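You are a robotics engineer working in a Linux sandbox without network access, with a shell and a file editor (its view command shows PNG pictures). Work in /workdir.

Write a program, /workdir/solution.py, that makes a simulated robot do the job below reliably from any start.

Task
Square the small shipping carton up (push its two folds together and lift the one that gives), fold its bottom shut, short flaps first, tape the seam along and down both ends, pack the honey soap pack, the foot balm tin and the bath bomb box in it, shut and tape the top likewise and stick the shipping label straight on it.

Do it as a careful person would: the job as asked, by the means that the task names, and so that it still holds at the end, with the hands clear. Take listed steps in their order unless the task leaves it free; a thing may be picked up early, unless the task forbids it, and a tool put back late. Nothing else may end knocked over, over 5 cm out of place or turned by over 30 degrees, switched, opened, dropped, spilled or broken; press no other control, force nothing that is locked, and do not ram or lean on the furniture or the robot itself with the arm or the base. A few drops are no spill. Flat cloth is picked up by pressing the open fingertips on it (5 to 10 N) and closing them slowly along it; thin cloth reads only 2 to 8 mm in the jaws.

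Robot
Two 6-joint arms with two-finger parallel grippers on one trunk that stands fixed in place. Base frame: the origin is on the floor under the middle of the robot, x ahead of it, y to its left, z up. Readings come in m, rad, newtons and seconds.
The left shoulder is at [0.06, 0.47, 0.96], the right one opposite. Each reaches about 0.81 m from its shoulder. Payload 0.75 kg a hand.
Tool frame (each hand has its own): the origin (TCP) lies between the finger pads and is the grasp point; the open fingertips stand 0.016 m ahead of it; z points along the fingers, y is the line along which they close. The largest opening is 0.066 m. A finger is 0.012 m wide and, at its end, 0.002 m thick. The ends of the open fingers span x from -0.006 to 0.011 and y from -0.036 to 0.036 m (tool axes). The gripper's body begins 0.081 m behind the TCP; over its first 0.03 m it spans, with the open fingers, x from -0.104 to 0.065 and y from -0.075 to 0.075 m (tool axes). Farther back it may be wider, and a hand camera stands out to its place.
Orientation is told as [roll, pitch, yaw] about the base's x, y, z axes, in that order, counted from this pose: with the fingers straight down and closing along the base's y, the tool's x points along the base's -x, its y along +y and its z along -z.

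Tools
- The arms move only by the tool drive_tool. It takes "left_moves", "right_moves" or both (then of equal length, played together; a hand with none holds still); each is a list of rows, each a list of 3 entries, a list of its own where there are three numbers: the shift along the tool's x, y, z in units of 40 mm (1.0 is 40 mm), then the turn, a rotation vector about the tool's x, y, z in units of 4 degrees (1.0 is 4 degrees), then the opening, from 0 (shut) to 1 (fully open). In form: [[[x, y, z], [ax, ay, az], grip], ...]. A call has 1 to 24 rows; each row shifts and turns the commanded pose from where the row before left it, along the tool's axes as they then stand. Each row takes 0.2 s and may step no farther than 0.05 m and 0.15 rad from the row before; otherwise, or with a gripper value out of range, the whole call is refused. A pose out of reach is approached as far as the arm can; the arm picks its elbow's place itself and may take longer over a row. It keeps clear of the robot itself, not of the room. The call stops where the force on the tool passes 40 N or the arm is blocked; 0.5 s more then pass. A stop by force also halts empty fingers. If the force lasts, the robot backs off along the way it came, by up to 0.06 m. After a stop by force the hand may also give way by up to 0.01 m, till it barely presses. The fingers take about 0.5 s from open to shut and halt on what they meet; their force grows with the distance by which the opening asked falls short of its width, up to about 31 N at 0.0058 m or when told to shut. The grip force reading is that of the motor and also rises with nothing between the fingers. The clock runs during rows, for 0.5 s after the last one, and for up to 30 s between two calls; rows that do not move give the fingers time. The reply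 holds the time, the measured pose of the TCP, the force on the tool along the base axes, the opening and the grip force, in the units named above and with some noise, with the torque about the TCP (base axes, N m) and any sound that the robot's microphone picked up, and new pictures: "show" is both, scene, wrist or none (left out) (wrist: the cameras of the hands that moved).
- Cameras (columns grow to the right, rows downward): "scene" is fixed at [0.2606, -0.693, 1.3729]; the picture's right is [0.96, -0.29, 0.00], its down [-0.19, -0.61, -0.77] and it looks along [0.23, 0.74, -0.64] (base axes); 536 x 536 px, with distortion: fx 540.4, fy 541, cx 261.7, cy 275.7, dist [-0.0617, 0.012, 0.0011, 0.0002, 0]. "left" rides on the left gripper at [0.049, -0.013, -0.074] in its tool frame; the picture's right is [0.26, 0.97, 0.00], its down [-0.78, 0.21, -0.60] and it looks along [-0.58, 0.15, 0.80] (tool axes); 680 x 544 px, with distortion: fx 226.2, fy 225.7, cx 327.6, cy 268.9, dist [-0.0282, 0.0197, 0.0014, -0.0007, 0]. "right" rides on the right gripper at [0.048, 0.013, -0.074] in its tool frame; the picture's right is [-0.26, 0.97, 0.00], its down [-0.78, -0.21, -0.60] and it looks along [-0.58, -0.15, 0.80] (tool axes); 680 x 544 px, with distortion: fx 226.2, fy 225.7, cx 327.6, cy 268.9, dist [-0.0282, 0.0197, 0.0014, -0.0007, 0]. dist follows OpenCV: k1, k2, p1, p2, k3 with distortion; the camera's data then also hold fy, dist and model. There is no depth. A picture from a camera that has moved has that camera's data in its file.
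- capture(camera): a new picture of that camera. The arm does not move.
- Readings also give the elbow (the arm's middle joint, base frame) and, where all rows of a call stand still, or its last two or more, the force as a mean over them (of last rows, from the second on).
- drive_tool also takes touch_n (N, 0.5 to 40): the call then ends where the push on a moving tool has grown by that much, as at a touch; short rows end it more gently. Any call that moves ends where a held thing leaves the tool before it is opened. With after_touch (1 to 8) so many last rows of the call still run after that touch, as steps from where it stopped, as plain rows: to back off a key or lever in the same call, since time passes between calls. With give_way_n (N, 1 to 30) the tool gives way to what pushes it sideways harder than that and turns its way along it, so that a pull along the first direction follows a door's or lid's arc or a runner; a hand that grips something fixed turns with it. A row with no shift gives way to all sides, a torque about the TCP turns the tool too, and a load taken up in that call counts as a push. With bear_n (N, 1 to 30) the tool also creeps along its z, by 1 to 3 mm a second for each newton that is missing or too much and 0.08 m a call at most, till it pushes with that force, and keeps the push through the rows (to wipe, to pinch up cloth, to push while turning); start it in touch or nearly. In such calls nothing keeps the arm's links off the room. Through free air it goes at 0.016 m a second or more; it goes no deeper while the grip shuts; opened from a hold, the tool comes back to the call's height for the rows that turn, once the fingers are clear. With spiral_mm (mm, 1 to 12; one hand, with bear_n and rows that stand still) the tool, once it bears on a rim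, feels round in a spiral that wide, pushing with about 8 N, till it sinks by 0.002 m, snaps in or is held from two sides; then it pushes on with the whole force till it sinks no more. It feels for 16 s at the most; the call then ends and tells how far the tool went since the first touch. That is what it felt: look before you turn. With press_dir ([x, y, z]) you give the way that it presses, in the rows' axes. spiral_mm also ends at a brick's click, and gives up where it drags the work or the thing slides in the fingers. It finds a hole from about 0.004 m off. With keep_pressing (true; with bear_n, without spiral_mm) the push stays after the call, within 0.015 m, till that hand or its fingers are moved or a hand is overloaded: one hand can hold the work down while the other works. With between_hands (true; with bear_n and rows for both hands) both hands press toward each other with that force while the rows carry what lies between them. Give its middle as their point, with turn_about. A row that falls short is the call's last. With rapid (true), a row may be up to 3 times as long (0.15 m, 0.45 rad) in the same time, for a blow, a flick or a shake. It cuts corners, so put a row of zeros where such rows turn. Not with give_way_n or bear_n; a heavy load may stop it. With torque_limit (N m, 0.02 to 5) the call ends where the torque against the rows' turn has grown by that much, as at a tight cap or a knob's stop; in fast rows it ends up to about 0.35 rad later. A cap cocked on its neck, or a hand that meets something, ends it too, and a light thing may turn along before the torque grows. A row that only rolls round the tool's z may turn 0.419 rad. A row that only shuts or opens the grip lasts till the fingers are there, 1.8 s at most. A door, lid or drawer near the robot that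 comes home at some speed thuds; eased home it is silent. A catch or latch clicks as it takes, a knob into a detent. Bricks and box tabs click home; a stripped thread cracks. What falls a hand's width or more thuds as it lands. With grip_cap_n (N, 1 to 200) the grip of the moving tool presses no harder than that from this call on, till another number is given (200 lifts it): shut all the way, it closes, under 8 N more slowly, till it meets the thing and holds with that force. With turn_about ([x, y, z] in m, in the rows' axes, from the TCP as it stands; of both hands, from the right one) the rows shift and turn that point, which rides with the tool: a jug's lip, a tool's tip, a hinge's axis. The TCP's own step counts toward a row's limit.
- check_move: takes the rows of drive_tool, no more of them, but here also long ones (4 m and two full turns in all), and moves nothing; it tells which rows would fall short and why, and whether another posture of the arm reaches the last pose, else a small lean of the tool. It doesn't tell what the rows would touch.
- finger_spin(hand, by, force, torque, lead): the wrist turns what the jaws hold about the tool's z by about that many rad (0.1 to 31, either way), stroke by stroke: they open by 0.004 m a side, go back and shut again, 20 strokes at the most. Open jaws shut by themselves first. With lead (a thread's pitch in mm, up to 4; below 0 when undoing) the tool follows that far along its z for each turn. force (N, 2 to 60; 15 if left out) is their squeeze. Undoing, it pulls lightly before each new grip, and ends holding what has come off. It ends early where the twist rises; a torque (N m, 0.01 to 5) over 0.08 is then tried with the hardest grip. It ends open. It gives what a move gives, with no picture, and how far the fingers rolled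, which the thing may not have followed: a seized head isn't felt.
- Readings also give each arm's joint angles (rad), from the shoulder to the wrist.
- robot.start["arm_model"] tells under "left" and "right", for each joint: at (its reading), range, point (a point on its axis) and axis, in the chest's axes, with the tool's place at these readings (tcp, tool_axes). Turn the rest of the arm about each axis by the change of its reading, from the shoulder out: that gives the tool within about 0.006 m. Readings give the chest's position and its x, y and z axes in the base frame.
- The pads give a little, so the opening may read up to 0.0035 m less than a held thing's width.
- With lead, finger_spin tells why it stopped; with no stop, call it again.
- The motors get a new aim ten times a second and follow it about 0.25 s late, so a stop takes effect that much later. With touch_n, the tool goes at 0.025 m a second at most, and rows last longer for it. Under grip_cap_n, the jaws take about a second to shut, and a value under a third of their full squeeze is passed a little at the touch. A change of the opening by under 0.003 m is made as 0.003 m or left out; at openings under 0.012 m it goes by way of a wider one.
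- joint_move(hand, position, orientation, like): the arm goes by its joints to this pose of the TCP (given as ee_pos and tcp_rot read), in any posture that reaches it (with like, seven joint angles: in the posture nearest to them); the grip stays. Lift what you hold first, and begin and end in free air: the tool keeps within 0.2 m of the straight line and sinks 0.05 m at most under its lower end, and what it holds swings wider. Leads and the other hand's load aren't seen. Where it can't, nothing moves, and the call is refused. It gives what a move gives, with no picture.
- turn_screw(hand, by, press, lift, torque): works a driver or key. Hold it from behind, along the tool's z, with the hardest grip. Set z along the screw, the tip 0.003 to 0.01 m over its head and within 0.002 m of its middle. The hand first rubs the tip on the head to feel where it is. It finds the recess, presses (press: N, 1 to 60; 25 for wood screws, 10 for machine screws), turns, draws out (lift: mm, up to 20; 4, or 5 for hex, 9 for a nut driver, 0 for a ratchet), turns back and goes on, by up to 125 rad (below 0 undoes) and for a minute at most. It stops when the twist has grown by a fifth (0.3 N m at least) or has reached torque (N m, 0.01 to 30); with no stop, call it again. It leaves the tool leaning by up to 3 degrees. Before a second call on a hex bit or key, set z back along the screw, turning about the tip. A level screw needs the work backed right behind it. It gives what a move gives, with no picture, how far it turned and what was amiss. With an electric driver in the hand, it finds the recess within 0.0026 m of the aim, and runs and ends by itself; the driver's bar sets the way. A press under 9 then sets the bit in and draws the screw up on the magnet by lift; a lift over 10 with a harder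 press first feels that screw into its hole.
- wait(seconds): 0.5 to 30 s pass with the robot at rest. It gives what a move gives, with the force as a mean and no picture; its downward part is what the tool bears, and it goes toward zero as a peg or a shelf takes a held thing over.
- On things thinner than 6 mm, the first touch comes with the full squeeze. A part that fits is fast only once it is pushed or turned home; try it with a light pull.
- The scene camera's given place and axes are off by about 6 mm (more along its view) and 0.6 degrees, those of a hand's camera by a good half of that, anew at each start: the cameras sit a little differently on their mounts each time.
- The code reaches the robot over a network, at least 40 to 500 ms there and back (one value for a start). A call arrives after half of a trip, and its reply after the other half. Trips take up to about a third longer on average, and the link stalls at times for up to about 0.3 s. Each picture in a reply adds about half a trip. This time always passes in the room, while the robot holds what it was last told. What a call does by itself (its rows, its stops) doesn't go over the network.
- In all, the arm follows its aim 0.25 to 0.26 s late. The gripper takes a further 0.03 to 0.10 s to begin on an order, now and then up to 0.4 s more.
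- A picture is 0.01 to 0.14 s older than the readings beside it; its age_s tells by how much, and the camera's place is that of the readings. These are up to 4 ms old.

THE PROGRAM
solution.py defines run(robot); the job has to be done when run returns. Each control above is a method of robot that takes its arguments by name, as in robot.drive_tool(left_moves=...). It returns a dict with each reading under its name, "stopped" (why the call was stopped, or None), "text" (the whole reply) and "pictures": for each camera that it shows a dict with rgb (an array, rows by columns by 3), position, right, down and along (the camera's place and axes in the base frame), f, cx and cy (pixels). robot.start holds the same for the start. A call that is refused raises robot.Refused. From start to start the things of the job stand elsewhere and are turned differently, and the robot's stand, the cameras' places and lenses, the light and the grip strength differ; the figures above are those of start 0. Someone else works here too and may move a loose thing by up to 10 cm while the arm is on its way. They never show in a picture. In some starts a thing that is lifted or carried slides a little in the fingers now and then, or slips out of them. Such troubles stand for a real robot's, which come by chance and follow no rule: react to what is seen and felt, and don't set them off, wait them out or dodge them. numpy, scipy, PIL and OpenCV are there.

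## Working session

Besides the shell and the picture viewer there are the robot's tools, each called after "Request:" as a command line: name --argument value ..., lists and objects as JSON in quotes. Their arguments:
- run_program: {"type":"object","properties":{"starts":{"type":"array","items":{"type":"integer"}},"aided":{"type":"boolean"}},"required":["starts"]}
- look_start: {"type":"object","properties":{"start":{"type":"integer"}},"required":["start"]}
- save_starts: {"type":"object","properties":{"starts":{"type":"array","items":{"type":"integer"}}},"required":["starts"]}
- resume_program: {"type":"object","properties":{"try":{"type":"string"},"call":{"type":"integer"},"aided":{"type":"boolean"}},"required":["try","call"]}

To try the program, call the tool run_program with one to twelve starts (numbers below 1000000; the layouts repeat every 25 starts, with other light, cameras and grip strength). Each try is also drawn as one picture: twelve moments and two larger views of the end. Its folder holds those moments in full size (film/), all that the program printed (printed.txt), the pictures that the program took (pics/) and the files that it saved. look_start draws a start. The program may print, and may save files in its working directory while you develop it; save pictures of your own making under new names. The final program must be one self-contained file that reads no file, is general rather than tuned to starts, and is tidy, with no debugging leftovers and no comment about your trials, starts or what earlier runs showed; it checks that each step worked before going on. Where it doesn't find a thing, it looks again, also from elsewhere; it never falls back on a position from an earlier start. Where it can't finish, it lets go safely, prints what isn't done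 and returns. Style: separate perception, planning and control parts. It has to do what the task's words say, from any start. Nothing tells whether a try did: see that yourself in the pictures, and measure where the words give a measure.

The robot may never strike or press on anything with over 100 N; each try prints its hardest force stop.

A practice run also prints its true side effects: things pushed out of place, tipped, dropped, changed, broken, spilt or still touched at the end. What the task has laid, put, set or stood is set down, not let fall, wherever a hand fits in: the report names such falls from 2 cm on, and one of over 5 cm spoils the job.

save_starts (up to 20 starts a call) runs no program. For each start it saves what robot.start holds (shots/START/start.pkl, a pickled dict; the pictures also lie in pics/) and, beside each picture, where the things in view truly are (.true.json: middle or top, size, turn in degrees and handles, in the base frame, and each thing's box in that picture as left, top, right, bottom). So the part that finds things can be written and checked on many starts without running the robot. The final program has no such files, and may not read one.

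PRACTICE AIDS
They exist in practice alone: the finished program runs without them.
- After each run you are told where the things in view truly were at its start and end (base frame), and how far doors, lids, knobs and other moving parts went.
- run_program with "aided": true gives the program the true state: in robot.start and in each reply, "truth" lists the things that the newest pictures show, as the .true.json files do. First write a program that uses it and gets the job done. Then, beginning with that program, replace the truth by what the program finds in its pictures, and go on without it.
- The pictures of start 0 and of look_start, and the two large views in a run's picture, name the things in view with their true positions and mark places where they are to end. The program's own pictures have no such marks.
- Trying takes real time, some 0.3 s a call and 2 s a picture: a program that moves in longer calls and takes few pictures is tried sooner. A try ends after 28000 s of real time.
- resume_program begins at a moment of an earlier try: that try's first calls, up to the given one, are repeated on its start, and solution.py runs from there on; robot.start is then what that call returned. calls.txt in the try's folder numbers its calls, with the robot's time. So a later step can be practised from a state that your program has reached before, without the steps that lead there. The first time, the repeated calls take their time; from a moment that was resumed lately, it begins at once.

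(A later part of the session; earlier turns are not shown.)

```bash
cd /workdir; cat src/d_plan.py
```

```text
from d_ways import *

# ======================================================================
# Planning: postures, ways through free air and choice among ways of working
# ======================================================================

AMPLE = 0.012
ENOUGH = 0.005
PARKING_LIFT, PACKING_LIFT = 0.1, 0.185
TILTS = (0, 20, -20, -38, 34, 50)
ASIDE, BETWEEN = np.array([0.5, 0.42]), np.array([0.38, 0.05])
DABS = ((0.03, 0), (0.0, 0), (-0.025, 0), (-0.048, 0), (0.048, 0))
ARRANGEMENTS = list(itertools.product((1, -1), repeat=2))
REST = np.array([5.0, -25.0, 110.0, 0.0, 85.0, -60.0]) * DEG
SURVEY = np.array([[45, 15, 85, 5, 60, 10], [70, -10, 100, -20, 70, 115], [65, 10, 110, -40, 80, -25],
                   [75, -20, 145, 85, -35, 90], [45, 15, 100, 160, -40, -5], [15, 0, 110, -155, -50, -20],
                   [35, 25, 70, -160, -90, 15], [-10, -5, 120, 0, 65, -90]]) * DEG


def leeway(qs):
    """How far a series of postures keeps from joint limits, jumps, a straight wrist and the own forearm, in m."""
    limits = 0.1 * np.minimum(qs - JOINT_MIN, JOINT_MAX - qs).min()
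    smooth = 0.03 * (1.5 - np.abs(np.diff(qs, axis=0)).max(initial=0))
    straight = 0.1 * (np.abs(qs[:, 4]).min() - 0.06)
    cramped = 0.1 * (2.2 - np.abs(qs[:, 4]) - 0.45 * np.maximum(0, np.sign(qs[:, 4]) * -np.cos(qs[:, 5]))).min()
    return min(limits, smooth, straight, cramped)


def sweep(linkage, first, last, width, held):
    """The blocks of an arm, and of what it holds, on the way from one posture to another."""
    found = []
    for q in np.linspace(first, last, 2 + int(np.abs(last - first).max() / (5 * DEG))):
        pose = linkage.forward(q)
        found += [arm_blocks(linkage, q, width), pose.p + held @ pose.R.T]
    return np.concatenate(found)


def halts(linkage, first, last):
    """Postures that cut a swing into pieces over which the hand keeps near a straight line."""
    places = np.array([linkage.forward(q).p for q in np.linspace(first, last, 9)])
    stray = np.linalg.norm(places - np.linspace(places[0], places[-1], 9), axis=1).max()
    if stray < 0.14 and places[:, 2].min() > places[[0, -1], 2].min() - 0.03:
        return [last]
    middle = (first + last) / 2
    return halts(linkage, first, middle) + halts(linkage, middle, last)


def ways_out(linkage, q):
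    """Postures above and behind a posture, by way of which it may be left or reached."""
    pose = linkage.forward(q)
    poses = [pose.but(0.06 * Z), pose.but(0.14 * Z), pose.back(0.06), pose.back(0.06).but(0.1 * Z)]
    found = [other for other in (linkage.nearest(p, q) for p in poses) if other is not None and np.abs(other - q).max() < 1.5]
    return [q] + found + [q - np.array([0, 0.35, 0, 0, 0, 0]), np.concatenate([[q[0] / 2, -0.3, 1.45], q[3:]])]


def route(linkage, start, goal, width, obstacles, held=NOTHING):
    """Postures by which the arm swings clear of the obstacles from one posture to another."""
    outs, ins = ways_out(linkage, start), ways_out(linkage, goal)
    paths = [[start, a, b, goal] for a in outs for b in ins]
    paths += [[start, a, middle, b, goal] for a in outs for b in ins for middle in (outs[-1], ins[-1])]
    paths.sort(key=lambda path: sum(0.3 + np.abs((b - a) * (2, 2, 2, 1, 1, 0.5)).max()
                                    for a, b in zip(path, path[1:]) if a is not b))
    known = {}

    def room(a, b):
        if (id(a), id(b)) not in known:
            known[id(a), id(b)] = clearance(sweep(linkage, a, b, width, held), obstacles)
        return known[id(a), id(b)]

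    tightest = min(room(start, start), room(goal, goal))
    for wanted in (0.025, 0.012, 0.004):
        for path in paths:
            if all(room(a, b) >= min(wanted, room(a, a) - 0.002, room(b, b) - 0.002) and room(b, b) >= min(wanted, tightest)
                   for a, b in zip(path, path[1:])):
                return [q for a, b in zip(path, path[1:]) if a is not b for q in halts(linkage, a, b)]
    raise Failed("no free way for the arm")


def spot_of(carton):
    return np.append(carton.middle[:2], carton.azimuth)


def apart(spot, other):
    return np.linalg.norm((spot - other) * (1, 1, 0.002))


class Stroke:
    """A way that a hand can follow: its postures, the blocks of the arm at each, and the least room it leaves.

    The partner is the other hand's stroke, and the places are those of the thing that is moved.
    """

    def __init__(self, room, hand=None, way=None, postures=None, blocks=None, partner=None, places=()):
        self.room, self.hand, self.way = room, hand, way
        self.postures, self.blocks, self.partner, self.places = postures, blocks, partner, places

    @property
    def hands(self):
        return {self.hand} | (set() if self.partner is None else self.partner.hands)

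    @property
    def swept(self):
        return np.concatenate([self.blocks.reshape(-1, 8, 3), NOTHING if self.partner is None else self.partner.swept]
                              + [place.blocks() for place in self.places])


def best(strokes, wanted=AMPLE):
    """The first stroke with the room that is wanted, or else the one with the most."""
    top = Stroke(-1.0)
    for stroke in strokes:
        top = max(top, stroke, key=lambda one: one.room)
        if top.room >= wanted:
            break
    return top


class Planner:
    """Chooses among ways, and chooses where the carton is to stand for them."""

    def __init__(self, world):
        self.world = world
        self.linkage = {hand: world.rig.linkage(hand) for hand in HANDS}
        self.fixed = np.concatenate([TRUNK, world.leaflet.blocks()])
        self.gun = gun_in_hand()
        self.floor, self.wariness = -1.0, 0.0

    def obstacles(self, moved):
        """The fixed things, and the loose ones but for the carton and those that are named as moved."""
        return np.concatenate([self.fixed] + [thing.bulk() for name, thing in self.world.things.items()
                                              if name not in ("carton", LABEL.name, *moved)])

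    def granted(self, hand, postures):
        """The room to the trunk as the robot reckons it from its uncorrected readings; it refuses to go where there is none."""
        return clearance(np.concatenate([body_blocks(Linkage(hand), q) for q in postures]), TRUNK) - self.wariness

    def strokes(self, hand, ways, near=NOTHING, partner=None, together=False, held=NOTHING, others=NOTHING, places=(), moved=()):
        """Strokes along the ways. The fingers may touch what is near; the partner moves along or has ended its way."""
        linkage, near, around = self.linkage[hand], np.concatenate([near, TABLE_TOP]), self.obstacles(moved)
        others = np.concatenate([around, others])
        for way in ways:
            slack = min([AMPLE if partner is None else partner.room] + [linkage.slack(pose) for pose in way])
            if slack <= max(self.floor, 0.0):
                yield Stroke(slack - AMPLE)
                continue
            for qs in np.unwrap([linkage.postures(pose) for pose in way], axis=0).swapaxes(0, 1):
                room = min(slack, leeway(qs))
                if room <= max(self.floor, 0.0):
                    yield Stroke(room - AMPLE)
                    continue
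                bodies = np.array([body_blocks(linkage, q) for q in qs])
                blocks = np.concatenate([bodies, [np.concatenate([finger_blocks(p), p.p + held @ p.R.T]) for p in way]], 1)
                room = min(room, clearance(blocks.reshape(-1, 8, 3), others, AMPLE),
                           clearance(bodies.reshape(-1, 8, 3), near, AMPLE) + 0.008)
                if room > self.floor and clearance(bodies.reshape(-1, 8, 3), TRUNK) < 0.04:
                    room = min(room, self.granted(hand, qs))
                if places and room > self.floor:
                    allowance = max(0.002, 0.008 - clearance(places[0].blocks(), around, AMPLE))
                    room = min(room, clearance(np.concatenate([place.blocks() for place in places]), around, AMPLE) + allowance)
                if partner is not None and room > self.floor:
                    pairs = zip(blocks, partner.blocks) if together else [(blocks.reshape(-1, 8, 3), partner.blocks[-1])]
                    room = min([room] + [clearance(a, b, 0.025) - 0.005 for a, b in pairs])
                yield Stroke(room, hand, way, qs, blocks, partner, places)

    def pair(self, first, second):
        """The best stroke of those that second gives for each of the first strokes as its partner."""
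        return best(stroke for one in first
                    for stroke in (second(one) if one.room > max(self.floor, 0.0) else [one]))

    def both(self, left_ways, right_ways, places):
        """The right hand's stroke, with the left hand's as its partner that moves along."""
        right_ways = list(right_ways)
        return self.pair(self.strokes("left", left_ways, places=places),
                         lambda left: self.strokes("right", right_ways, NOTHING, left, True, places=places))

    def watch(self, hand, point, obstacles):
        return best(self.strokes(hand, watch_ways(hand, point), others=obstacles + 0.03 * Z))

    def putting(self, hand, grip, lift, obstacles=NOTHING, moved=GOODS_NAMES):
        return best(self.strokes(hand, [[grip.but(lift * Z), grip]], others=obstacles, moved=moved))

    def transfer(self, good, goals, lift, obstacles, moved):
        """The stroke that takes one of the goods to the first goal, given with its grip, that a hand can bring it to."""
        picks = {}

        def strokes():
            for (goal, grip), hand in ((pair, hand) for pair in itertools.islice(goals, 700) for hand in HANDS):
                if self.putting(hand, grip, lift, obstacles, moved).room <= 0:
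                    continue
                for k, twin in sorted(enumerate(twins(good)), key=lambda one: -one[1].R[:, 0] @ goal.R[:, 0]):
                    pick = grip.carried(goal, twin)
                    key = hand, k, round(pick.R[2, 0], 2)
                    if key not in picks:
                        picks[key] = self.putting(hand, pick.but(width=OPEN), lift, obstacles, moved).room
                    if picks[key] > 0:
                        places = carry(twin, goal, lift)
                        yield from self.strokes(hand, [transfer_way(pick, places)], others=obstacles, places=places, moved=moved)

        return best(strokes(), ENOUGH)

    def arranging(self, carton, arrangement):
        """The room that the left hand has to bring the goods into the carton in an arrangement."""
        return min(max(self.putting("left", grip, PACKING_LIFT).room for _, grip in slots(carton, good, arrangement))
                   for good in GOODS)

    def arrangement(self, carton):
        return max(ARRANGEMENTS, key=lambda one: self.arranging(carton, one))

    def packing(self, carton):
        yield Stroke(self.arranging(carton, self.arrangement(carton)))

    def packing_in(self, good, carton, arrangement, moved=()):
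        return self.transfer(good, slots(carton, good, arrangement), PACKING_LIFT, carton.blocks(), [good.name, *moved])

    def free_places(self, good, near):
        """Places for one of the goods on the free table, the nearest to a point first."""
        spots = map(np.array, itertools.product(np.arange(0.22, 0.63, 0.025), np.arange(-0.15, 0.55, 0.025)))
        taken = np.concatenate([self.obstacles([good.name]), self.world.carton.blocks()])
        for spot, yaw in itertools.product(sorted(spots, key=lambda one: np.linalg.norm(one - near)), (0, 45, 90, 135)):
            if yaw < max(good.symmetry, 1):
                goal = good.centred(spot, about_z((azimuth_of(SHOULDER["left"][:2] - spot) + yaw) * DEG)).resting(TABLE + 0.002)
                if self.world.margin(goal.blocks()) > 0.02 and clearance(goal.blocks(), taken) > 0.03:
                    yield goal

    def putting_down(self, good, goals):
        grips = ((twin, grip_on(twin, tilt)) for goal in goals for tilt in TILTS for twin in twins(goal))
        return self.transfer(good, grips, PARKING_LIFT, self.world.carton.blocks(), [good.name])

    def parking(self, good, carton, moved):
        """The stroke that takes one of the goods to where it is out of the way and can be packed from later.

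        If no hand reaches both places, the stroke takes it to where the left hand can go on with it.
        """
        arrangement = self.arrangement(carton)
        aside = (goal for goal in self.free_places(good, ASIDE) if self.packing_in(goal, carton, arrangement, moved).room > ENOUGH)
        between = (goal for goal in self.free_places(good, BETWEEN) if np.linalg.norm(goal.p - good.p) > 0.05
                   and self.putting("left", grip_on(goal, 20).but(width=OPEN), PARKING_LIFT, moved=[good.name]).room > ENOUGH)
        direct = self.putting_down(good, itertools.islice(aside, 12))
        return direct if direct.room > 0 else self.putting_down(good, between)

    def drag(self, carton, goal):
        """The stroke that turns the flat carton toward a goal by one of its corners, or else shifts it there."""
        yaw = np.clip(goal.azimuth - carton.azimuth, -30, 30)
        corners = [np.array([x, 0, z]) for x in (0.165, -0.165) for z in (0.105, -0.105, 0.0)] if abs(yaw) > 2.5 else []
        turns = sorted(((trailing_places(carton, pin, share * yaw), pin) for pin in corners for share in (1, 0.5)),
                       key=lambda one: apart(spot_of(one[0][-1]) * (1, 1, 3), spot_of(goal) * (1, 1, 3)))
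        shifts = [(carry(carton, carton.centred(carton.middle + share * (goal.middle - carton.middle)), 0.0), along * X)
                  for share in (1, 0.5) for along in (0.0, 0.05, -0.05)]
        return best((stroke for places, pin in turns + shifts for hand in HANDS[::-1]
                     if min(self.world.margin(np.array([place.middle + place.R @ pin, place.middle])) for place in places) > 0.015
                     for stroke in self.strokes(hand, drag_ways(places, pin), places=places)), ENOUGH)

    def opening(self, carton):
        """The right hand's stroke that first opens the flat carton, with the left hand's stop as its partner."""
        return self.pair(self.strokes("left", [stop_way(carton)]),
                         lambda stop: self.strokes("right", [opening_way(carton)], partner=stop))

    def bending(self, carton):
        """The right hand's stroke that opens the carton wide, with the left hand's stop as its partner."""
        stop = best(self.strokes("left", [stop_way(carton) + stop_leaving_way(carton)]))
        stroke = best(self.strokes("right", [sum(bending_ways(carton), [])]))
        stroke.partner, stroke.room = stop, min(stroke.room, stop.room)
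        return stroke

    def lugging(self, carton, *goals, lift=0.0, flip=np.zeros(3)):
        """The stroke of a hand that takes the carton by a flap to the first of the goals that it can."""
        blocks, pinches = carton.blocks(), []
        for hand, side in (("left", NEAR), ("right", FAR), ("left", LEFT), ("right", RIGHT)):
            for way in pinch_ways(carton, side, (0.0, 0.025, -0.025), (0, 20, -20, 35, -35, 48, -48)):
                if (carton.flap(side) < 20 and best(self.strokes(hand, [way])).room > max(self.floor, 0.0)
                        and clearance(way[1].p + HAND_BODY @ way[1].R.T, blocks, 0.01) > 0.003):
                    pinches.append((hand, way))
        return best((stroke for goal in goals if pinches for places in [carry(carton, goal, lift, flip)] for hand, way in pinches
                     for stroke in self.strokes(hand, [lugging_way(way, places)], places=places)), 0.008)

    def caging(self, carton, goal):
        """Both hands slide the shut carton to a goal."""
        places = carry(carton, goal, 0.0)
        return self.both(*(corner_ways(places, hand, (45, 30, 60), 0.005, 7) for hand in HANDS), places)

    def moving(self, carton, goal):
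        """The stroke that brings the carton to a goal, or else the first of two that do."""
        mover = self.drag if carton.flat else self.caging if carton.shut else self.lugging
        direct = mover(carton, goal)
        if direct.room > ENOUGH / 2:
            return direct
        ends = spot_of(carton), spot_of(goal)
        shifts = itertools.product(np.arange(-0.12, 0.07, 0.03), np.arange(-0.12, 0.13, 0.04), range(-60, 61, 20))
        vias = (carton.placed(spot, spot[2]) for spot in sorted((np.mean(ends, 0) + shift for shift in shifts),
                                                                key=lambda one: sum(apart(one, end) ** 2 for end in ends)))
        for via in itertools.islice((via for via in vias if self.footing(via) > 0), 60):
            first = mover(carton, via)
            if first.room > ENOUGH / 2 and mover(via, goal).room > ENOUGH / 2:
                return first
        return direct

    def shaping(self, shapes, left, right):
        """Both hands pinch opposite flaps and take the carton through these shapes."""
        return self.both(shaping_ways(shapes, left), shaping_ways(shapes, right), shapes)

    def truing(self, carton):
        return self.shaping([carton, carton.bent(0, 90 + 2 * np.sign(90 - carton.fold)).centred(carton.middle)], NEAR, FAR)

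    def splaying(self, carton):
        start = carton.flap([LEFT, RIGHT])
        return self.shaping([carton.folded([LEFT, RIGHT], start + f * (-75 - start)) for f in steps(0, 1, 0.2)], LEFT, RIGHT)

    def turning(self, carton):
        """Both hands squeeze the carton and turn it over."""
        return best(self.both(*(corner_ways(places, hand, (20,), TURNING_AXIS, 12) for hand in HANDS), places)
                    for places in (turning_places(carton, sense) for sense in (1, -1)))

    def standing_up(self, carton, station):
        """The stroke that stands the lying carton up, at its station or else somewhere near."""
        nearby = (station.placed(carton.middle + (x, y, 0), carton.azimuth + yaw)
                  for yaw, x, y in itertools.product((30, 60, 0, -30), (0, -0.05), (0.05, 0, -0.05)))
        goals = [goal for goal in (station, *nearby) if self.footing(goal) > 0]
        return self.lugging(carton, *goals, lift=0.025, flip=-np.pi / 2 * X)

    def squaring(self, carton, station):
        yield self.opening(carton)
        yield self.bending(carton.bent(0, 20))
        slid = carton.at(carton.p - 0.03 * carton.R[:, 0])
        shapes = [place.bent(0, fold).blocks() for place in (carton, slid) for fold in (20, 60, 100, 135)]
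        yield Stroke(clearance(np.concatenate(shapes), self.obstacles(())) - 0.004)
        yield self.standing_up(slid.bent(0, 90), station)
        yield self.standing_up(carton.bent(0, 90), station)

    def short_flap(self, carton, side):
        """One hand pinches another flap, then the other hand hooks the short flap."""
        hand, brace = HANDS if side == NEAR else HANDS[::-1]
        hook = best(self.strokes(hand, [hook_way(carton, side)]))
        if hook.room <= max(self.floor, 0.0):
            return hook
        pinches = pinch_ways(carton, FAR, (0.04, 0.025)) if side == NEAR else pinch_ways(carton, LEFT, (0.06, 0.03, 0.0))
        return self.pair(self.strokes(brace, pinches, carton.blocks()),
                         lambda pinch: self.strokes(hand, [hook.way], partner=pinch))

    def long_flaps(self, carton):
        """One hand folds its flap and stays on it while the other folds its own. A pinch braces a first flap that is fresh."""
        near = carton.folded([RIGHT, LEFT], 90).blocks()
        first, second = sorted((("right", RIGHT), ("left", LEFT)), key=lambda one: carton.flap(one[1]) < BENT)

        def at(place):
            def forks(hand, side, partner=None):
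                return self.strokes(hand, fork_ways(carton, side, place), near, partner)

            pinches = self.strokes("left", pinch_ways(carton, LEFT, (-place,)), near)
            leading = best(forks(*first)) if carton.flap(first[1]) > BENT else self.pair(pinches, lambda one: forks(*first, one))
            return self.pair([leading], lambda one: forks(*second, one))

        return best(map(at, (0.0, -0.03)))

    def hold(self, carton):
        return best(self.strokes("left", hold_ways(carton), carton.folded(range(4), 90).blocks()))

    def taping(self, carton):
        """The gun's stroke from the far to the near end, as the gun was last seen to hang."""
        way = [pose for coming, rolling in tape_ways(carton, self.gun) for pose in coming + rolling]
        return best(self.strokes("right", [way], carton.blocks(), held=self.gun.bulk(), moved=[GUN.name]))

    def steady(self, carton, taping):
        """The left hand's stroke that holds the carton while the gun goes over its second half."""
        return best(self.strokes("left", steady_ways(carton), carton.blocks(), others=taping.blocks[10:].reshape(-1, 8, 3)))

    def fetching(self, gun):
        return best(self.strokes("right", gun_ways(gun), moved=[GUN.name]))

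    def peeling(self, label, carton):
        """The left hand's stroke that takes the label off the feeder, in a grip with which it can be laid, too."""
        def with_laying(stroke):
            if stroke.room > max(self.floor, 0.0):
                laying = self.laying(carton, label_in_hand(label, stroke.way[2]))
                stroke.room = min(stroke.room, laying.room, self.dabbing(carton, DABS[:1], laying).room if laying.way else 0.0)
            return stroke

        feeder = self.world.things[FEEDER.name].blocks()
        return best(map(with_laying, self.strokes("left", peeling_ways(label), feeder, others=carton.blocks(), moved=[FEEDER.name])), 0.008)

    def laying(self, carton, label):
        return best(self.strokes("left", [laying_way(carton, label)], carton.blocks()))

    def dabbing(self, carton, places, laying=None):
        """The right hand's stroke that presses the label on; the left hand may still hold it."""
        holder = NOTHING if laying is None else laying.blocks[-4:].reshape(-1, 8, 3)
        return best(self.strokes("right", dabbing_ways(carton, places), carton.blocks(), others=holder))

    def labelling(self, carton):
        yield self.dabbing(carton, DABS)
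        yield self.peeling(self.world.things[LABEL.name], carton)

    def short_flaps(self, carton):
        square = carton.bent(0, 90).centred(carton.middle)
        if carton.flap(FAR) < LEVEL:
            yield self.short_flap(square.folded(NEAR, 90), FAR)
        if carton.flap(NEAR) < LEVEL:
            yield self.short_flap(square, NEAR)
            yield self.truing(carton)

    def sealing(self, carton):
        shut = carton.folded(range(4), 90)
        taping = self.taping(shut)
        yield taping
        yield self.hold(shut)
        yield self.steady(shut, taping) if taping.way else taping
        if min(carton.flap([RIGHT, LEFT])) < BENT:
            yield self.long_flaps(carton.folded([FAR, NEAR], 90))

    def footing(self, carton):
        """The room that a standing carton has to the table's edges and to the fixed things."""
        blocks, overhang = carton.blocks(), 0.02 if carton.angles[5] < BENT else 0.045
        return min((self.world.margin(blocks[:4]) + overhang) / 2, clearance(blocks, self.obstacles(()), AMPLE))

    def room_for(self, carton, work, floor=-1.0):
        """The least room in a piece of work; the count stops as soon as it is down to the floor."""
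        self.floor, room = floor, self.footing(carton)
        strokes = work(carton)
        while room > floor and (stroke := next(strokes, None)):
            room = min(room, stroke.room)
        self.floor = -1.0
        return room

    def station(self, carton, work, azimuths):
        """The carton turned and shifted to a place nearby where the work has room, and that room."""
        def room_at(spot, floor):
            return self.room_for(carton.placed(spot, spot[2]), work, floor)

        top = here = spot_of(carton)
        room = self.room_for(carton, work)
        spots = list(map(np.array, itertools.product(np.arange(0.28, 0.58, 0.03), np.arange(-0.32, 0.2, 0.03), azimuths)))
        for size in (None, 0.015, 0.015, 0.008, 0.008):
            if size:
                spots = [top + np.array(step) * (size, size, 400 * size) for step in itertools.product((-1, 0, 1), repeat=3)]
            for spot in sorted(spots, key=lambda one: apart(one, here)):
                if room < 0.008 and (found := room_at(spot, floor := max(room, -0.03) + 0.0005)) > floor:
                    top, room = spot, found
        floor = min(room, 0.008) - 0.002
        for step in np.diag([0.01, 0.01, 3.0]):
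            up, down = (len(list(itertools.takewhile(lambda k: room_at(top + k * way, floor) > floor, (1, 2, 3))))
                        for way in (step, -step))
            top = top + step * (up - down) / 2
        return carton.placed(top, top[2]), room
```

```bash
cd /workdir; cat src/d_ways.py
```

```text
from c_see import *

# ======================================================================
# Planning: the ways of the hands for each piece of work
#
# A way is a list of poses that begins in free air. Where a piece of work
# can be done in several ways, they come in the order of preference.
# ======================================================================

PINCH_OPENING = 0.036
FRICTION_RADIUS = 0.15
GUN_HANG = 51.2 * DEG
GUN_GRIP = np.array([-0.195, 0.032, -0.007])
ROLLER_IN_HAND = np.array([0.164, 0.032, 0.119])
ROLLER_RADIUS = 0.012
GUN_HANDLE = 0.02
TURNING_AXIS = -0.028
LABEL_ASIDE = 0.032
LABEL_DROOP = 13 * DEG
LABEL_HANG = 33
CREASE_FORCE = (6.0, 6.0, 4.5, 4.5)


def ramp(value, *points):
    """Piecewise linear through (value, result) points."""
    return np.interp(value, *zip(*points))


def steps(first, last, size):
    return np.linspace(first, last, 1 + max(1, int(np.ceil(abs(last - first) / size))))


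def carry(thing, goal, lift, flip=np.zeros(3)):
    """A thing's places as it is lifted, turned by flip about its own axes, and set down at the goal."""
    yaw = azimuth_of((goal.R @ (thing.R @ turn(flip)).T)[:, 0]) * DEG
    shift = goal.middle - thing.middle
    size = max(np.linalg.norm(shift) / 0.06, abs(yaw) / 0.3, np.linalg.norm(flip) / 0.3, 1)
    aloft = [thing.centred(thing.middle + f * shift, about_z(f * yaw) @ thing.R @ turn(f * flip)) for f in steps(0, 1, 1 / size)]
    return [thing] + [place.resting(TABLE + lift) for place in aloft[:-1] + [goal]] + [goal]


def holding(grip, places):
    """The poses of a hand that keeps its grip on a thing through its places."""
    return [grip.carried(places[0], place) for place in places]


def bracing(pose, way):
    """The poses of a hand that stays where it is and takes up the level pushes of the other hand's way."""
    return [pose.but(push=pose.push - other.push * (1, 1, 0)) for other in way]


def watch_ways(hand, point):
    """Where a hand's camera has a point in the part of its picture that the fingers leave free."""
    toward = azimuth_of(point - SHOULDER[hand])
    for distance, elevation, swerve in itertools.product((0.22, 0.3, 0.38), (58, 45, 72, 30), (0, 25, -25)):
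        yield [Pose(point, aim(toward + SIDE[hand] * swerve, elevation), OPEN).back(distance)]


def twins(good):
    """The good with its axes turned in each way that leaves its shape as it is."""
    return [good.at(good.p, good.R @ about_z(a * DEG)) for a in range(0, 360, good.symmetry or 30)]


def grip_on(good, tilt):
    """A grip across the top of one of the goods, along its y, with the wrist tilted toward its x."""
    R = good.R @ axes(-np.sin(tilt * DEG) * X - np.cos(tilt * DEG) * Z, X)
    return tip_at(good.p + (good.shape[..., 2].max() - 0.015) * good.R[:, 2], R, np.ptp(good.shape[..., 1]) + 0.004)


def transfer_way(grip, places):
    """Come from above, take a thing through its places, and leave upward."""
    way = holding(grip, places)
    return [grip.but(0.06 * Z, OPEN), grip.but(width=OPEN)] + way[1:] + [way[-2].but(0.02 * Z)]


def slots(carton, good, arrangement):
    """Places for one of the goods in the carton, out of the short flaps' sweep, and the grips that fit in there.

    The hand leans toward the carton's middle, both across and along the seam.
    """
    end, side = arrangement
    for along, across in {SOAP.name: ((-0.03, -0.027), (-0.03, 0.027)), TIN.name: ((0.03, -0.033 * side),),
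                          BOMB.name: ((0.028, 0.033 * side),)}[good.name]:
        R = carton.R @ about_y((-8 if end * along > 0 else 4) * DEG) @ about_z(-np.sign(across) * 90 * DEG)
        goal = good.centred(carton.middle + carton.R @ (end * along, across, 0), R).resting(TABLE + 2 * CARD + 0.006)
        yield goal, grip_on(goal, 20)


def drag_ways(places, pin):
    """Slide the flat carton under the shut fingertips, pressed on a point that is counted from its middle."""
    points = [np.append((place.middle + place.R @ pin)[:2], TABLE + 2 * CARD + 0.002) for place in places]
    for yaw in (0, 90, -90, 180):
        way = [tip_at(point, aim(yaw, 90), 0.0) for point in points]
        yield [way[0].but(0.05 * Z)] + way + [way[-1].but(0.05 * Z)]


def trailing_places(carton, pin, yaw):
    """The flat carton's places as it swings round behind a point that is dragged sideways."""
    pivot = carton.middle - carton.R @ pin * FRICTION_RADIUS ** 2 / (pin @ pin)
    return [carton.carried(Pose(pivot, np.eye(3)), Pose(pivot, about_z(a * DEG))) for a in steps(0, yaw, 6)]


def stop_pose(carton, elevation):
    """The left fingertips on the table, against the lying carton's near fold."""
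    c, s = np.cos(elevation * DEG), np.sin(elevation * DEG)
    point = carton.p - (LENGTH / 2 + CARD * np.sin(carton.fold * DEG) + 0.011 * s) * carton.R[:, 0]
    return tip_at(np.append(point[:2], TABLE + 0.006 * c), aim(carton.azimuth, elevation), OPEN, -4 * Z)


def stop_way(carton):
    outside = stop_pose(carton, 70 if carton.fold < 45 else 45).but(-0.005 * carton.R[:, 0], push=(0, 0, 0))
    return [outside.but(0.035 * Z), outside]


def stop_leaving_way(carton):
    """The stop at the upright near wall, and its way out from under that wall before it leans over."""
    stop, seam = stop_pose(carton.bent(0, 90), 45), carton.R[:, 0]
    return [stop, stop.but(-0.015 * seam + 0.03 * Z, push=(0, 0, 0)), stop.but(-0.12 * seam + 0.16 * Z, push=(0, 0, 0))]


def far_fold(carton, fold):
    """Where the far and the left wall of the lying carton meet when it is opened to an angle."""
    return carton.p + carton.R @ (LENGTH / 2 * X + WIDTH * heading(fold))


def opening_way(carton, most=0.0):
    """Push the far fold toward the near one and lift it, so that the creases give and it stays a little open.

    The fingertips' leading corners meet the fold between its two layers, where the push has most leverage.
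    """
    seam, R = carton.R[:, 0], aim(carton.azimuth + 180, 58)

    def pose(fold, force):
        return tip_at(far_fold(carton, fold) + 0.0035 * seam - 0.004 * Z, R, OPEN, -force * seam)

    outside, leaving = pose(2, 0).but(0.012 * seam), pose(22, 0).but(0.025 * seam)
    return ([outside.but(0.035 * Z), outside.but(-0.001 * Z), outside, pose(2, 2)]
            + [pose(a, most * ramp(a, (20, 1), (60, 0.62))) for a in (2, 5, 10, 20, 30, 45, 60)]
            + [pose(45, 7), pose(30, 4), pose(24, 2), leaving])


def straddle_pose(carton, fold, push=(0, 0)):
    """The right hand astride the far fold, one finger on the far wall and one on the left wall."""
    seam = carton.R[:, 0]
    place = far_fold(carton, fold) - ramp(fold, (70, 0.03), (92, 0.022), (135, 0.002)) * seam + 0.007 * Z
    return Pose(place, aim(carton.azimuth + 180, 70, 90), OPEN, -push[0] * seam - push[1] * Z)


def bending_ways(carton):
    """The three parts of opening the carton wide: half way, to square, and beyond so that it comes back square."""
    seam, start = carton.R[:, 0], min(carton.fold, 85)
    beside = straddle_pose(carton, start).but(0.02 * seam + 0.003 * Z)
    half = [beside.but(0.04 * Z), beside] + [straddle_pose(carton, a, (4, 0)) for a in steps(start, max(start, 50), 10)]
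    square = [straddle_pose(carton, a, (5, ramp(a, (80, 0), (92, 10)))) for a in steps(max(start, 50), 92, 10)]
    beyond = [straddle_pose(carton, a, (ramp(a, (92, 5), (105, 1), (135, 4)), ramp(a, (100, 20), (115, 8), (137, 13))))
              for a in steps(92, 137, 8)]
    back = [straddle_pose(carton, a).but(0.004 * Z) for a in (135, 120, 105)]
    return half, square, beyond + back + [back[-1].but(0.05 * Z)]


def pinch_ways(carton, side, places=(0.0,), tilts=(0, 20, -20, 35, -35)):
    """Onto a flap's free edge, at a place along its hinge."""
    hinge, along, _ = carton.hinge(side)
    outward, _ = carton.flap_axes(side, carton.flap(side))
    for tilt, place, facing in itertools.product(np.array(tilts) * DEG, places, (1, -1)):
        R = axes(np.sin(tilt) * along - np.cos(tilt) * outward, facing * along)
        grip = Pose(hinge + 0.06 * outward + place * along, R, PINCH_OPENING)
        yield [grip.but(0.04 * outward - 0.025 * np.sin(tilt) * along), grip]


def lugging_way(pinch, places):
    """Pinch a flap and take the carton through its places by it."""
    return pinch[:1] + holding(pinch[1], places) + [pinch[0].carried(places[0], places[-1])]


def shaping_ways(shapes, side):
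    """Pinch a flap and keep hold of it while the carton goes through these shapes."""
    for ways in zip(*(pinch_ways(shape, side) for shape in shapes)):
        yield ways[0][:1] + [way[1] for way in ways] + ways[-1][:1]


def corner_ways(places, hand, elevations, height, force):
    """The open fingertips astride an upright corner, so that two hands hold the shut carton along its diagonal."""
    side = SIDE[hand]
    point = side * ((LENGTH / 2 + CARD) * X - (WIDTH / 2 + CARD) * Y + OPEN / 2 * heading(125)) + height * Z

    def pose(place, elevation, facing, gap=0.0):
        ahead, tips = side * place.R @ heading(145), facing * place.R @ heading(55)
        down = np.tan(elevation * DEG) * (tips * tips[2] - Z)
        return tip_at(place.middle + place.R @ point - (gap + 0.008 * np.sin(np.arctan(np.linalg.norm(down)))) * ahead,
                      axes(ahead + down, cross(tips, ahead + down)), OPEN, (gap == 0) * force * side * place.R @ heading(162))

    for how in itertools.product(elevations, (1, -1)):
        first, last = ([pose(place, *how, 0.04).but(0.04 * Z), pose(place, *how, 0.008)] for place in (places[0], places[-1]))
        yield first + [pose(place, *how) for place in places] + last[::-1]


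def turning_places(carton, sense):
    """The carton's places as it is lifted off its open flaps, turned over about its diagonal and set down."""
    axis = Pose(carton.middle + TURNING_AXIS * Z, np.eye(3))
    places = [carton.carried(axis, Pose(np.append(axis.p[:2], TABLE + 0.18), turn(sense * a * carton.R @ heading(145))))
              for a in steps(0, np.pi, 0.3)]
    return [carton] + places + [places[-1].resting(TABLE + 0.002)]


def finger_on_flap(carton, side, angle, radius, elevation, lean, facing):
    """A fingertip just over a flap's outer face. The hand comes from outside and leans along the hinge."""
    hinge, along, out = carton.hinge(side)
    outward, face = carton.flap_axes(side, angle)
    ahead = -np.cos(elevation * DEG) * out - np.sin(elevation * DEG) * Z
    R = axes(np.cos(lean * DEG) * ahead - np.sin(lean * DEG) * along, facing * along)
    return tip_at(hinge + radius * outward + 0.003 * face, R), R[:, 1] * np.sign(-R[:, 1] @ out)


def creasing_push(carton, side, angle):
    """The push that folds a flap on to an angle."""
    return -ramp(angle - carton.flap(side), (0, 0), (15, CREASE_FORCE[side])) * carton.flap_axes(side, angle)[1]


def hook_way(carton, side):
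    """Bend a short flap far into the carton, so that it stays level. The outer finger's pad does not slide on the card
    and so keeps the carton square. The hand leans to the right, for which its tips keep to the left."""
    facing, way = 1 if side == NEAR else -1, []
    for a in steps(min(carton.flap(side), 80) - 12, 162, 15):
        pose, inward = finger_on_flap(carton, side, a, ramp(a, (30, 0.062), (90, 0.052), (162, 0.049)),
                                      ramp(a, (0, 70), (45, 75), (90, 85), (135, 88), (160, 98)), 32 * facing, facing)
        way.append(pose.but(0.015 * inward + 0.048 * carton.across, 0.03, creasing_push(carton, side, a)))
    return [way[0].back(0.03)] + way


def fork_pose(carton, side, place, width, *finger):
    pose, inward = finger_on_flap(carton, side, *finger)
    return pose.but(place * carton.R[:, 0] - width / 2 * inward, width)


def fork_ways(carton, side, place):
    """Fold a long flap down with the upper finger; the lower one ends against the wall."""
    out = carton.wall(side)[2]
    for lean, facing in itertools.product((0, 20, -20, 35, -35), (1, -1)):
        way = [fork_pose(carton, side, place, ramp(a, (-30, 0.03), (20, OPEN)), a, ramp(a, (20, 0.062), (50, 0.049), (90, 0.047)),
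                         ramp(a, (-45, 25), (0, 40), (20, 50)), lean, facing).but(push=creasing_push(carton, side, a))
               for a in steps(min(carton.flap(side), 60) - 15, 90, 13)]
        yield [way[0].but(0.01 * out + 0.02 * Z)] + way + [way[-1].but(-0.003 * out)]


def steady_ways(carton):
    """Hold the shut carton by its left top edge, clear of the tape."""
    out = carton.wall(LEFT)[2]
    for lean, place, facing in itertools.product((0, 20, 35), (0.04, 0.0), (1, -1)):
        pose = fork_pose(carton, LEFT, place, 0.045, 90, 0.032, 48, lean, facing)
        yield [pose.but(0.02 * out + 0.04 * Z), pose.but(0.01 * out + 0.02 * Z), pose]


def hold_ways(carton):
    """Close both long flaps with one finger on each, near the end where the tape arrives last."""
    seam = carton.R[:, 0]
    for lean, facing in itertools.product((0.0, 0.15, 0.3), (-1, 1)):
        way = [tip_at(seam_point(carton, -0.07, 0, 0.064 * np.cos(a * DEG)),
                      axes(ramp(a, (50, lean + 0.3), (80, lean)) * seam - Z, facing * seam),
                      min(OPEN, 2 * (0.079 - 0.064 * np.sin(a * DEG)))) for a in steps(45, 90, 10)]
        yield [way[0].back(0.04)] + way


def gun_ways(gun):
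    """Onto the lying gun's handle from above, and up until the gun hangs free."""
    for swerve in (0, 6, -6, 12, -12):
        grip = Pose(gun.p + gun.R @ GUN_GRIP, axes(-Z, gun.R @ heading(swerve)), 0.046)
        yield [grip.but(0.07 * Z), grip, grip.but(0.26 * Z)]


def gun_in_hand():
    """The tape gun in tool axes, as it hangs from a hand that took it from above."""
    nose = np.array([np.sin(GUN_HANG), 0, np.cos(GUN_HANG)])
    return GUN_FROM_AHEAD.at(ROLLER_IN_HAND, np.stack([nose, -Y, cross(nose, -Y)], 1))


def tape_ways(carton, gun):
    """The legs of a taping stroke for a gun given in tool axes: up the far wall, along the top, down the near wall.

    Each leg is the way up to where the roller is just off the card, and the way over which it rolls.
    """
    seam, end = carton.R[:, 0], LENGTH / 2 + CARD + ROLLER_RADIUS

    def roller(along, up, lean, push=(0, 0)):
        c, s = np.cos(lean * DEG), np.sin(lean * DEG)
        nose, roll = s * seam - c * Z, c * seam + s * Z
        R = np.stack([nose, roll, cross(nose, roll)], 1) @ gun.R.T
        return Pose(seam_point(carton, along, 0, up) - R @ gun.p, R, 0.0, push[0] * seam + push[1] * Z)

    far = ([roller(end + 0.015, 0.06, -5).but(-0.03 * carton.across), roller(end + 0.022, -0.02, -8), roller(end + 0.012, -0.063, -10)],
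           [roller(end, up, -10, (-force, 0)) for up, force in ((-0.063, 6.5), (-0.012, 6.5), (-0.003, 4))])
    top = ([roller(end + 0.003, 0.022, -8), roller(0.106, 0.024, -6), roller(0.106, 0.017, -5)],
           [roller(along, ROLLER_RADIUS, lean, (0, -8)) for along, lean in ((0.106, -5), (0.055, 0), (-0.005, 8), (-0.055, 10), (-0.107, 10))])
    near = ([roller(-0.107, 0.022, 35), roller(-end - 0.012, 0.022, 50), roller(-end - 0.012, -0.006, 53)],
            [roller(-end, up, 53, (6.5, 0)) for up in (-0.006, -0.065)])
    return far, top, near, ([roller(-0.15, -0.065, 40), roller(-0.18, -0.03, 25), roller(-0.19, 0.04, 10)], [])


def peeling_ways(label):
    """Onto the label's free end, and up and over the feeder so that it peels off."""
    ahead = label.R[:, 0]
    for swerve, elevation, roll in itertools.product((0, -20, -35, 20), (20, 30), (-90, 90)):
        R = aim(azimuth_of(ahead), elevation, roll)
        grip = Pose(label.p - 0.055 * ahead + 0.005 * Z, R @ about_y(swerve * DEG * np.sign(R[2, 1])), 0.024)
        yield ([grip.but(-0.035 * ahead + 0.04 * Z), grip.but(-0.03 * ahead + 0.012 * Z), grip]
               + [grip.but(x * ahead + z * Z) for x, z in ((0.002, 0.015), (0.012, 0.04), (0.025, 0.07), (0.025, 0.1), (0, 0.15))])


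def label_in_hand(label, grip):
    """The peeled label in tool axes: it stands out from between the pads, and droops."""
    R = label.R @ about_y(np.arccos(abs(grip.R[2, 1])) + LABEL_DROOP)
    return label.at(grip.p + 0.055 * R[:, 0], R).carried(grip, ORIGIN)


def label_place(carton):
    """The label as it is to lie on the carton: along the seam, on the left flap."""
    return LABEL.at(seam_point(carton, 0, LABEL_ASIDE), carton.R)


def laying_way(carton, label):
    """Touch down with the far end of a label given in tool axes, lower the held end round it, and draw the fingers out."""
    seam, end = carton.R[:, 0], label_place(carton).p + 0.057 * carton.R[:, 0]
    R = carton.R @ about_y(LABEL_HANG * DEG) @ label.R.T
    arc = [Pose(end + 0.111 * (np.sin(a * DEG) * Z - np.cos(a * DEG) * seam) + 0.002 * Z, R, 0.0) for a in steps(LABEL_HANG, 6, 9)]
    loose = arc[-1].but(0.004 * Z, 0.012)
    return [arc[0].but(0.04 * Z)] + arc + [loose, loose.but(-0.04 * seam + 0.006 * Z), loose.but(-0.05 * seam + 0.07 * Z)]


def dabbing_ways(carton, places):
    """The shut fingertips over places along the label, and down on each."""
    label = label_place(carton)
    for elevation, swerve, roll in itertools.product((60, 48), (20, 0, 40), (0, 180, 90, -90)):
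        R = aim(carton.azimuth + 90 + swerve, elevation, roll)
        spots = [tip_at(label.p + label.R @ (along, across, 0.003), R, 0.0) for along, across in places]
        yield [spots[0].but(0.05 * Z)] + [spot.but(lift * Z) for spot in spots for lift in (0.014, 0.0, 0.014)]
```

```bash
cd /workdir; cat src/b_things.py
```

```text
from a_geo import *

# ======================================================================
# The things of the job, as groups of blocks
# ======================================================================

TABLE = 0.74
CARD = 0.0035
LENGTH, WIDTH, FLAP = 0.22, 0.15, 0.076
RIGHT, LEFT, FAR, NEAR = range(4)
LEVEL, AJAR, BENT, SPLAYED = 81, 52, 35, -38
HINGE_HEIGHT = np.array([0.0505, 0.0505, 0.047, 0.047])
CORNER_SIGNS = np.array(list(itertools.product((-1.0, 1.0), repeat=3)))
BLOCK_EDGES = np.array([(a, a + bit) for a in range(8) for bit in (1, 2, 4) if not a & bit])


def block(centre, *halves):
    """The eight corners of a block with these half edges."""
    return centre + CORNER_SIGNS @ np.array(halves)


def box(x, y, z):
    """A block between these limits, given in mm."""
    low, high = np.array([x, y, z]).T / 1000
    return block((low + high) / 2, *np.diag(high - low) / 2)


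def drum(x, y, radius, z):
    """An upright cylinder made of blocks, given in mm."""
    side = radius * np.tan(np.pi / 16)
    return [box((-radius, radius), (-side, side), z) @ about_z(k * np.pi / 8) + np.array([x, y, 0]) / 1000
            for k in range(8)]


class Thing:
    """A rigid thing with its place p and axes R."""

    def __init__(self, name, colours, shape, symmetry=360):
        self.name, self.colours, self.shape, self.symmetry = name, colours, np.array(shape), symmetry
        self.p, self.R = np.zeros(3), np.eye(3)
        self.step_axes = np.eye(3)

    def blocks(self):
        return self.p + self.shape @ self.R.T

    def bulk(self):
        """The space that the thing takes, which may be more than its coloured parts."""
        return self.p + GUN_BULK @ self.R.T if self.name == GUN.name else self.blocks()

    def at(self, p, R=None):
        twin = copy.copy(self)
        twin.p, twin.R = np.array(p, float), self.R if R is None else R
        return twin

    def moved(self, step):
        return self.at(self.p + self.step_axes @ step[:3], turn(self.step_axes @ step[3:6]) @ self.R)

    def resting(self, level=TABLE):
        return self.at(self.p + (level - self.bulk()[..., 2].min()) * Z)

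    def lies(self):
        """The ways in which the thing may lie after a fall: as it did, or else, a box of goods, on its side."""
        if self.name not in GOODS_NAMES or not self.symmetry:
            return [self]
        return [self, Thing(self.name, self.colours, self.shape[..., (0, 2, 1)], 180).at(self.p, self.R).resting()]

    def carried(self, start, end):
        """The thing after the hand that holds it has gone from one pose to another."""
        pose = Pose(self.p, self.R).carried(start, end)
        return self.at(pose.p, pose.R)

    @property
    def middle(self):
        return self.p

    @property
    def top(self):
        return self.blocks()[..., 2].max()

    def centred(self, place, R=None):
        """The thing with its middle above a place of the table."""
        twin = self.at(self.p, R)
        return twin.at(twin.p + np.append(place[:2] - twin.middle[:2], 0))


class Carton(Thing):
    """Four walls and eight flaps. Its x runs along the seam, its z toward the flaps that are worked on.

    The angles, in degrees, are the fold between the right and the near wall (90: square), the upper
    flaps and the lower flaps (0: in line with their wall, 90: shut).
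    """

    def __init__(self):
        super().__init__("carton", ("card", "tape"), [], 180)
        self.angles = np.array([2.0] + [0.0] * 8)

    def bent(self, index, value):
        twin = copy.copy(self)
        twin.angles = self.angles.copy()
        twin.angles[index] = value
        return twin

    def folded(self, side, angle):
        return self.bent(1 + np.asarray(side), angle)

    def flap(self, side):
        return self.angles[1 + np.asarray(side)]

    def moved(self, step):
        return super().moved(step).bent(slice(None), self.angles + step[6:] / DEG)

    @property
    def fold(self):
        return self.angles[0]

    @property
    def flat(self):
        return self.fold < 10

    @property
    def shut(self):
        return self.angles[1:5].min() > BENT

    @property
    def across(self):
        return self.R @ heading(self.fold)

    @property
    def middle(self):
        return self.p + WIDTH / 2 * self.across

    def wall(self, side):
        """The middle of a wall's inner face, the wall's direction and its outward normal."""
        seam, across = self.R[:, 0], self.across
        place, along = ((-WIDTH * across, seam), (WIDTH * across, -seam),
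                        (LENGTH * seam, across), (-LENGTH * seam, -across))[side]
        return self.middle + place / 2, along, cross(along, self.R[:, 2])

    def hinge(self, side):
        """The middle of an upper flap's hinge, the hinge's direction and the wall's outward normal."""
        place, along, out = self.wall(side)
        return place + out * CARD / 2 + HINGE_HEIGHT[side] * self.R[:, 2], along, out

    def flap_axes(self, side, angle):
        """The direction from an upper flap's hinge to its edge, and the normal of its outer face."""
        out, up, a = self.wall(side)[2], self.R[:, 2], angle * DEG
        return np.cos(a) * up - np.sin(a) * out, np.sin(a) * up + np.cos(a) * out

    def blocks(self):
        found = np.empty((3, 4, 8, 3))
        for side in range(4):
            place, along, out = self.wall(side)
            place, half = place + out * CARD / 2, (LENGTH if side < FAR else WIDTH) / 2
            found[0, side] = block(place, along * half, self.R[:, 2] * HINGE_HEIGHT[side], out * CARD / 2)
            for row, up in ((1, self.R[:, 2]), (2, -self.R[:, 2])):
                a = self.angles[4 * row - 3 + side] * DEG
                way = np.cos(a) * up - np.sin(a) * out
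                found[row, side] = block(place + HINGE_HEIGHT[side] * up + way * FLAP / 2, along * (half - CARD),
                                         way * FLAP / 2, cross(along, way) * CARD / 2)
        return found.reshape(12, 8, 3)

    def inside(self):
        return block(self.middle, LENGTH / 2 * self.R[:, 0], WIDTH / 2 * self.across, HINGE_HEIGHT[FAR] * self.R[:, 2])

    def lying(self, place, azimuth):
        """The carton on its right wall, with the seam along an azimuth."""
        seam = heading(azimuth)
        return self.centred(place, np.stack([seam, Z, cross(seam, Z)], 1)).resting()

    def standing(self, place, azimuth):
        return self.centred(place, about_z(azimuth * DEG)).resting()

    def upended(self):
        """The square carton that lies on its worked flaps, told with the other flaps as the upper ones."""
        other = Carton().bent(slice(None), np.concatenate([[90], self.angles[5:], self.angles[1:5]]))
        return other.standing(self.middle, wrap(self.azimuth + 50, 180) - 50)

    def placed(self, place, azimuth):
        return self.centred(place, about_z((azimuth - self.azimuth) * DEG) @ self.R)

    @property
    def azimuth(self):
        return azimuth_of(self.R[:, 0])


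def seam_point(carton, along=0.0, across=0.0, up=0.0):
    """A point counted from the middle of the shut flaps' outer face."""
    return carton.middle + carton.R @ np.array([along, across, HINGE_HEIGHT[RIGHT] + CARD / 2 + up])


SOAP = Thing("honey soap pack", ("yellow",), [box((-39, 39), (-24, 24), (-14, 13))], 180)
BOMB = Thing("bath bomb box", ("purple",), [box((-26, 26), (-26, 26), (-21, 21))], 90)
TIN = Thing("foot balm tin", ("green", "white"), drum(0, 0, 26.5, (-15.5, 15.5)), 0)
GOODS = (SOAP, TIN, BOMB)
GOODS_NAMES = [good.name for good in GOODS]

# The label's x runs from its free end into the feeder.
LABEL = Thing("label", ("white",), [box((-57, 57), (-38, 38), (-0.1, 0.1))], 180)
LABEL_LEVEL = TABLE + 0.075
FEEDER = Thing("feeder", (), [box((-33, 85), (-60, 60), (-75, 0)), box((-57, 57), (-38, 38), (-1, 1))])

# The tape gun's origin is in its roller; x runs from the handle to the nose, y toward the tape roll.
HANDLE = box((-295, -168), (22, 42), (-14, 14))
STRIP = block(np.array([-0.036, 0.0385, 0.0]), 0.056 * heading(120), 0.0005 * heading(30), 0.024 * Z)
ROLL = Thing("tape gun", ("tape",), drum(0, 0, 52.5, (-24, 24)), 0)
ROLL_IN_GUN = np.array([-0.107, 0.059, 0.0])
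GUN = Thing("tape gun", ("blue", "tape"), [HANDLE, *(ROLL.shape + ROLL_IN_GUN)])
GUN_FROM_AHEAD = Thing(GUN.name, GUN.colours, [*GUN.shape, STRIP, *drum(0, 0, 12, (-24, 24))])
GUN_BULK = np.array([HANDLE, box((-55, 12), (-12, 30), (-29, 29)), box((-175, -55), (-5, 112), (-29, 26))])

LEAFLET = Thing("leaflet", ("white", "card", "tape"),
                [block(np.array([0, 0, 0.1325]), 0.21 * Y, np.array([0.07, 0, 0.1325]), np.array([0.001, 0, -0.0005]))], 0)

# The robot: a hand's body in tool axes, and the trunk with the arms' pedestals.
HAND_BODY = np.array([box((-22, 22), (-75, 75), (-90, -65)), box((40, 65), (-25, 25), (-88, -60)),
                      box((-108, -60), (-22, 22), (-125, -78)), box((-60, 40), (-20, 20), (-120, -80)),
                      box((-35, 35), (-35, 35), (-230, -90))])
TRUNK = np.array([box((-200, 172), (-600, 600), (770, 835)), box((-60, 150), (380, 560), (835, 1000)),
                  box((-60, 150), (-560, -380), (835, 1000))])
TABLE_TOP = np.array([box((0, 2000), (-2000, 2000), (0, 1000 * TABLE))])
FINGER = np.array([box((-28, 28), (0, 22), (-65, -30)), box((-19, 19), (0, 13), (-30, -5)),
                   box((-9, 11), (0, 6), (-5, 16))])
NOTHING = np.zeros((0, 8, 3))


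def finger_blocks(pose, tips=True):
    finger = (FINGER if tips else FINGER[:2]) + pose.width / 2 * Y
    return pose.p + np.concatenate([finger, finger * (1, -1, 1)]) @ pose.R.T


def body_blocks(linkage, q):
    """The hand's body and the forearm."""
    points, lines, p, R = linkage.chain(q)
    forearm = block((points[2] + points[3]) / 2, (points[3] - points[2]) * 0.55, 0.035 * lines[1],
                    0.035 * cross(lines[1], lines[3]))
    return np.concatenate([p + HAND_BODY @ R.T, forearm[None]])


def arm_blocks(linkage, q, width):
    return np.concatenate([body_blocks(linkage, q), finger_blocks(linkage.forward(q).but(width=width))])


def clearance(these, those, enough=0.05):
    """The least gap between two groups of blocks, below zero where they overlap."""
    rough = np.maximum(these.min(1)[:, None] - those.max(1), those.min(1) - these.max(1)[:, None]).max(2)
    i, j = np.nonzero(rough < enough)
    if not len(i):
        return enough
    a, b = these[i], those[j]
    edges = np.concatenate([a[:, (4, 2, 1)] - a[:, :1], b[:, (4, 2, 1)] - b[:, :1]], 1)
    normals = np.cross(*(edges[:, k] for k in np.triu_indices(6, 1)))
    apart = np.abs(normals @ (a.mean(1) - b.mean(1))[..., None])[..., 0] - np.abs(normals @ edges.swapaxes(1, 2)).sum(2) / 2
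    apart = (apart - 1e-12) / (np.linalg.norm(normals, axis=2) + 1e-12)
    return min(enough, np.maximum(apart.max(1), rough[i, j]).min())
```

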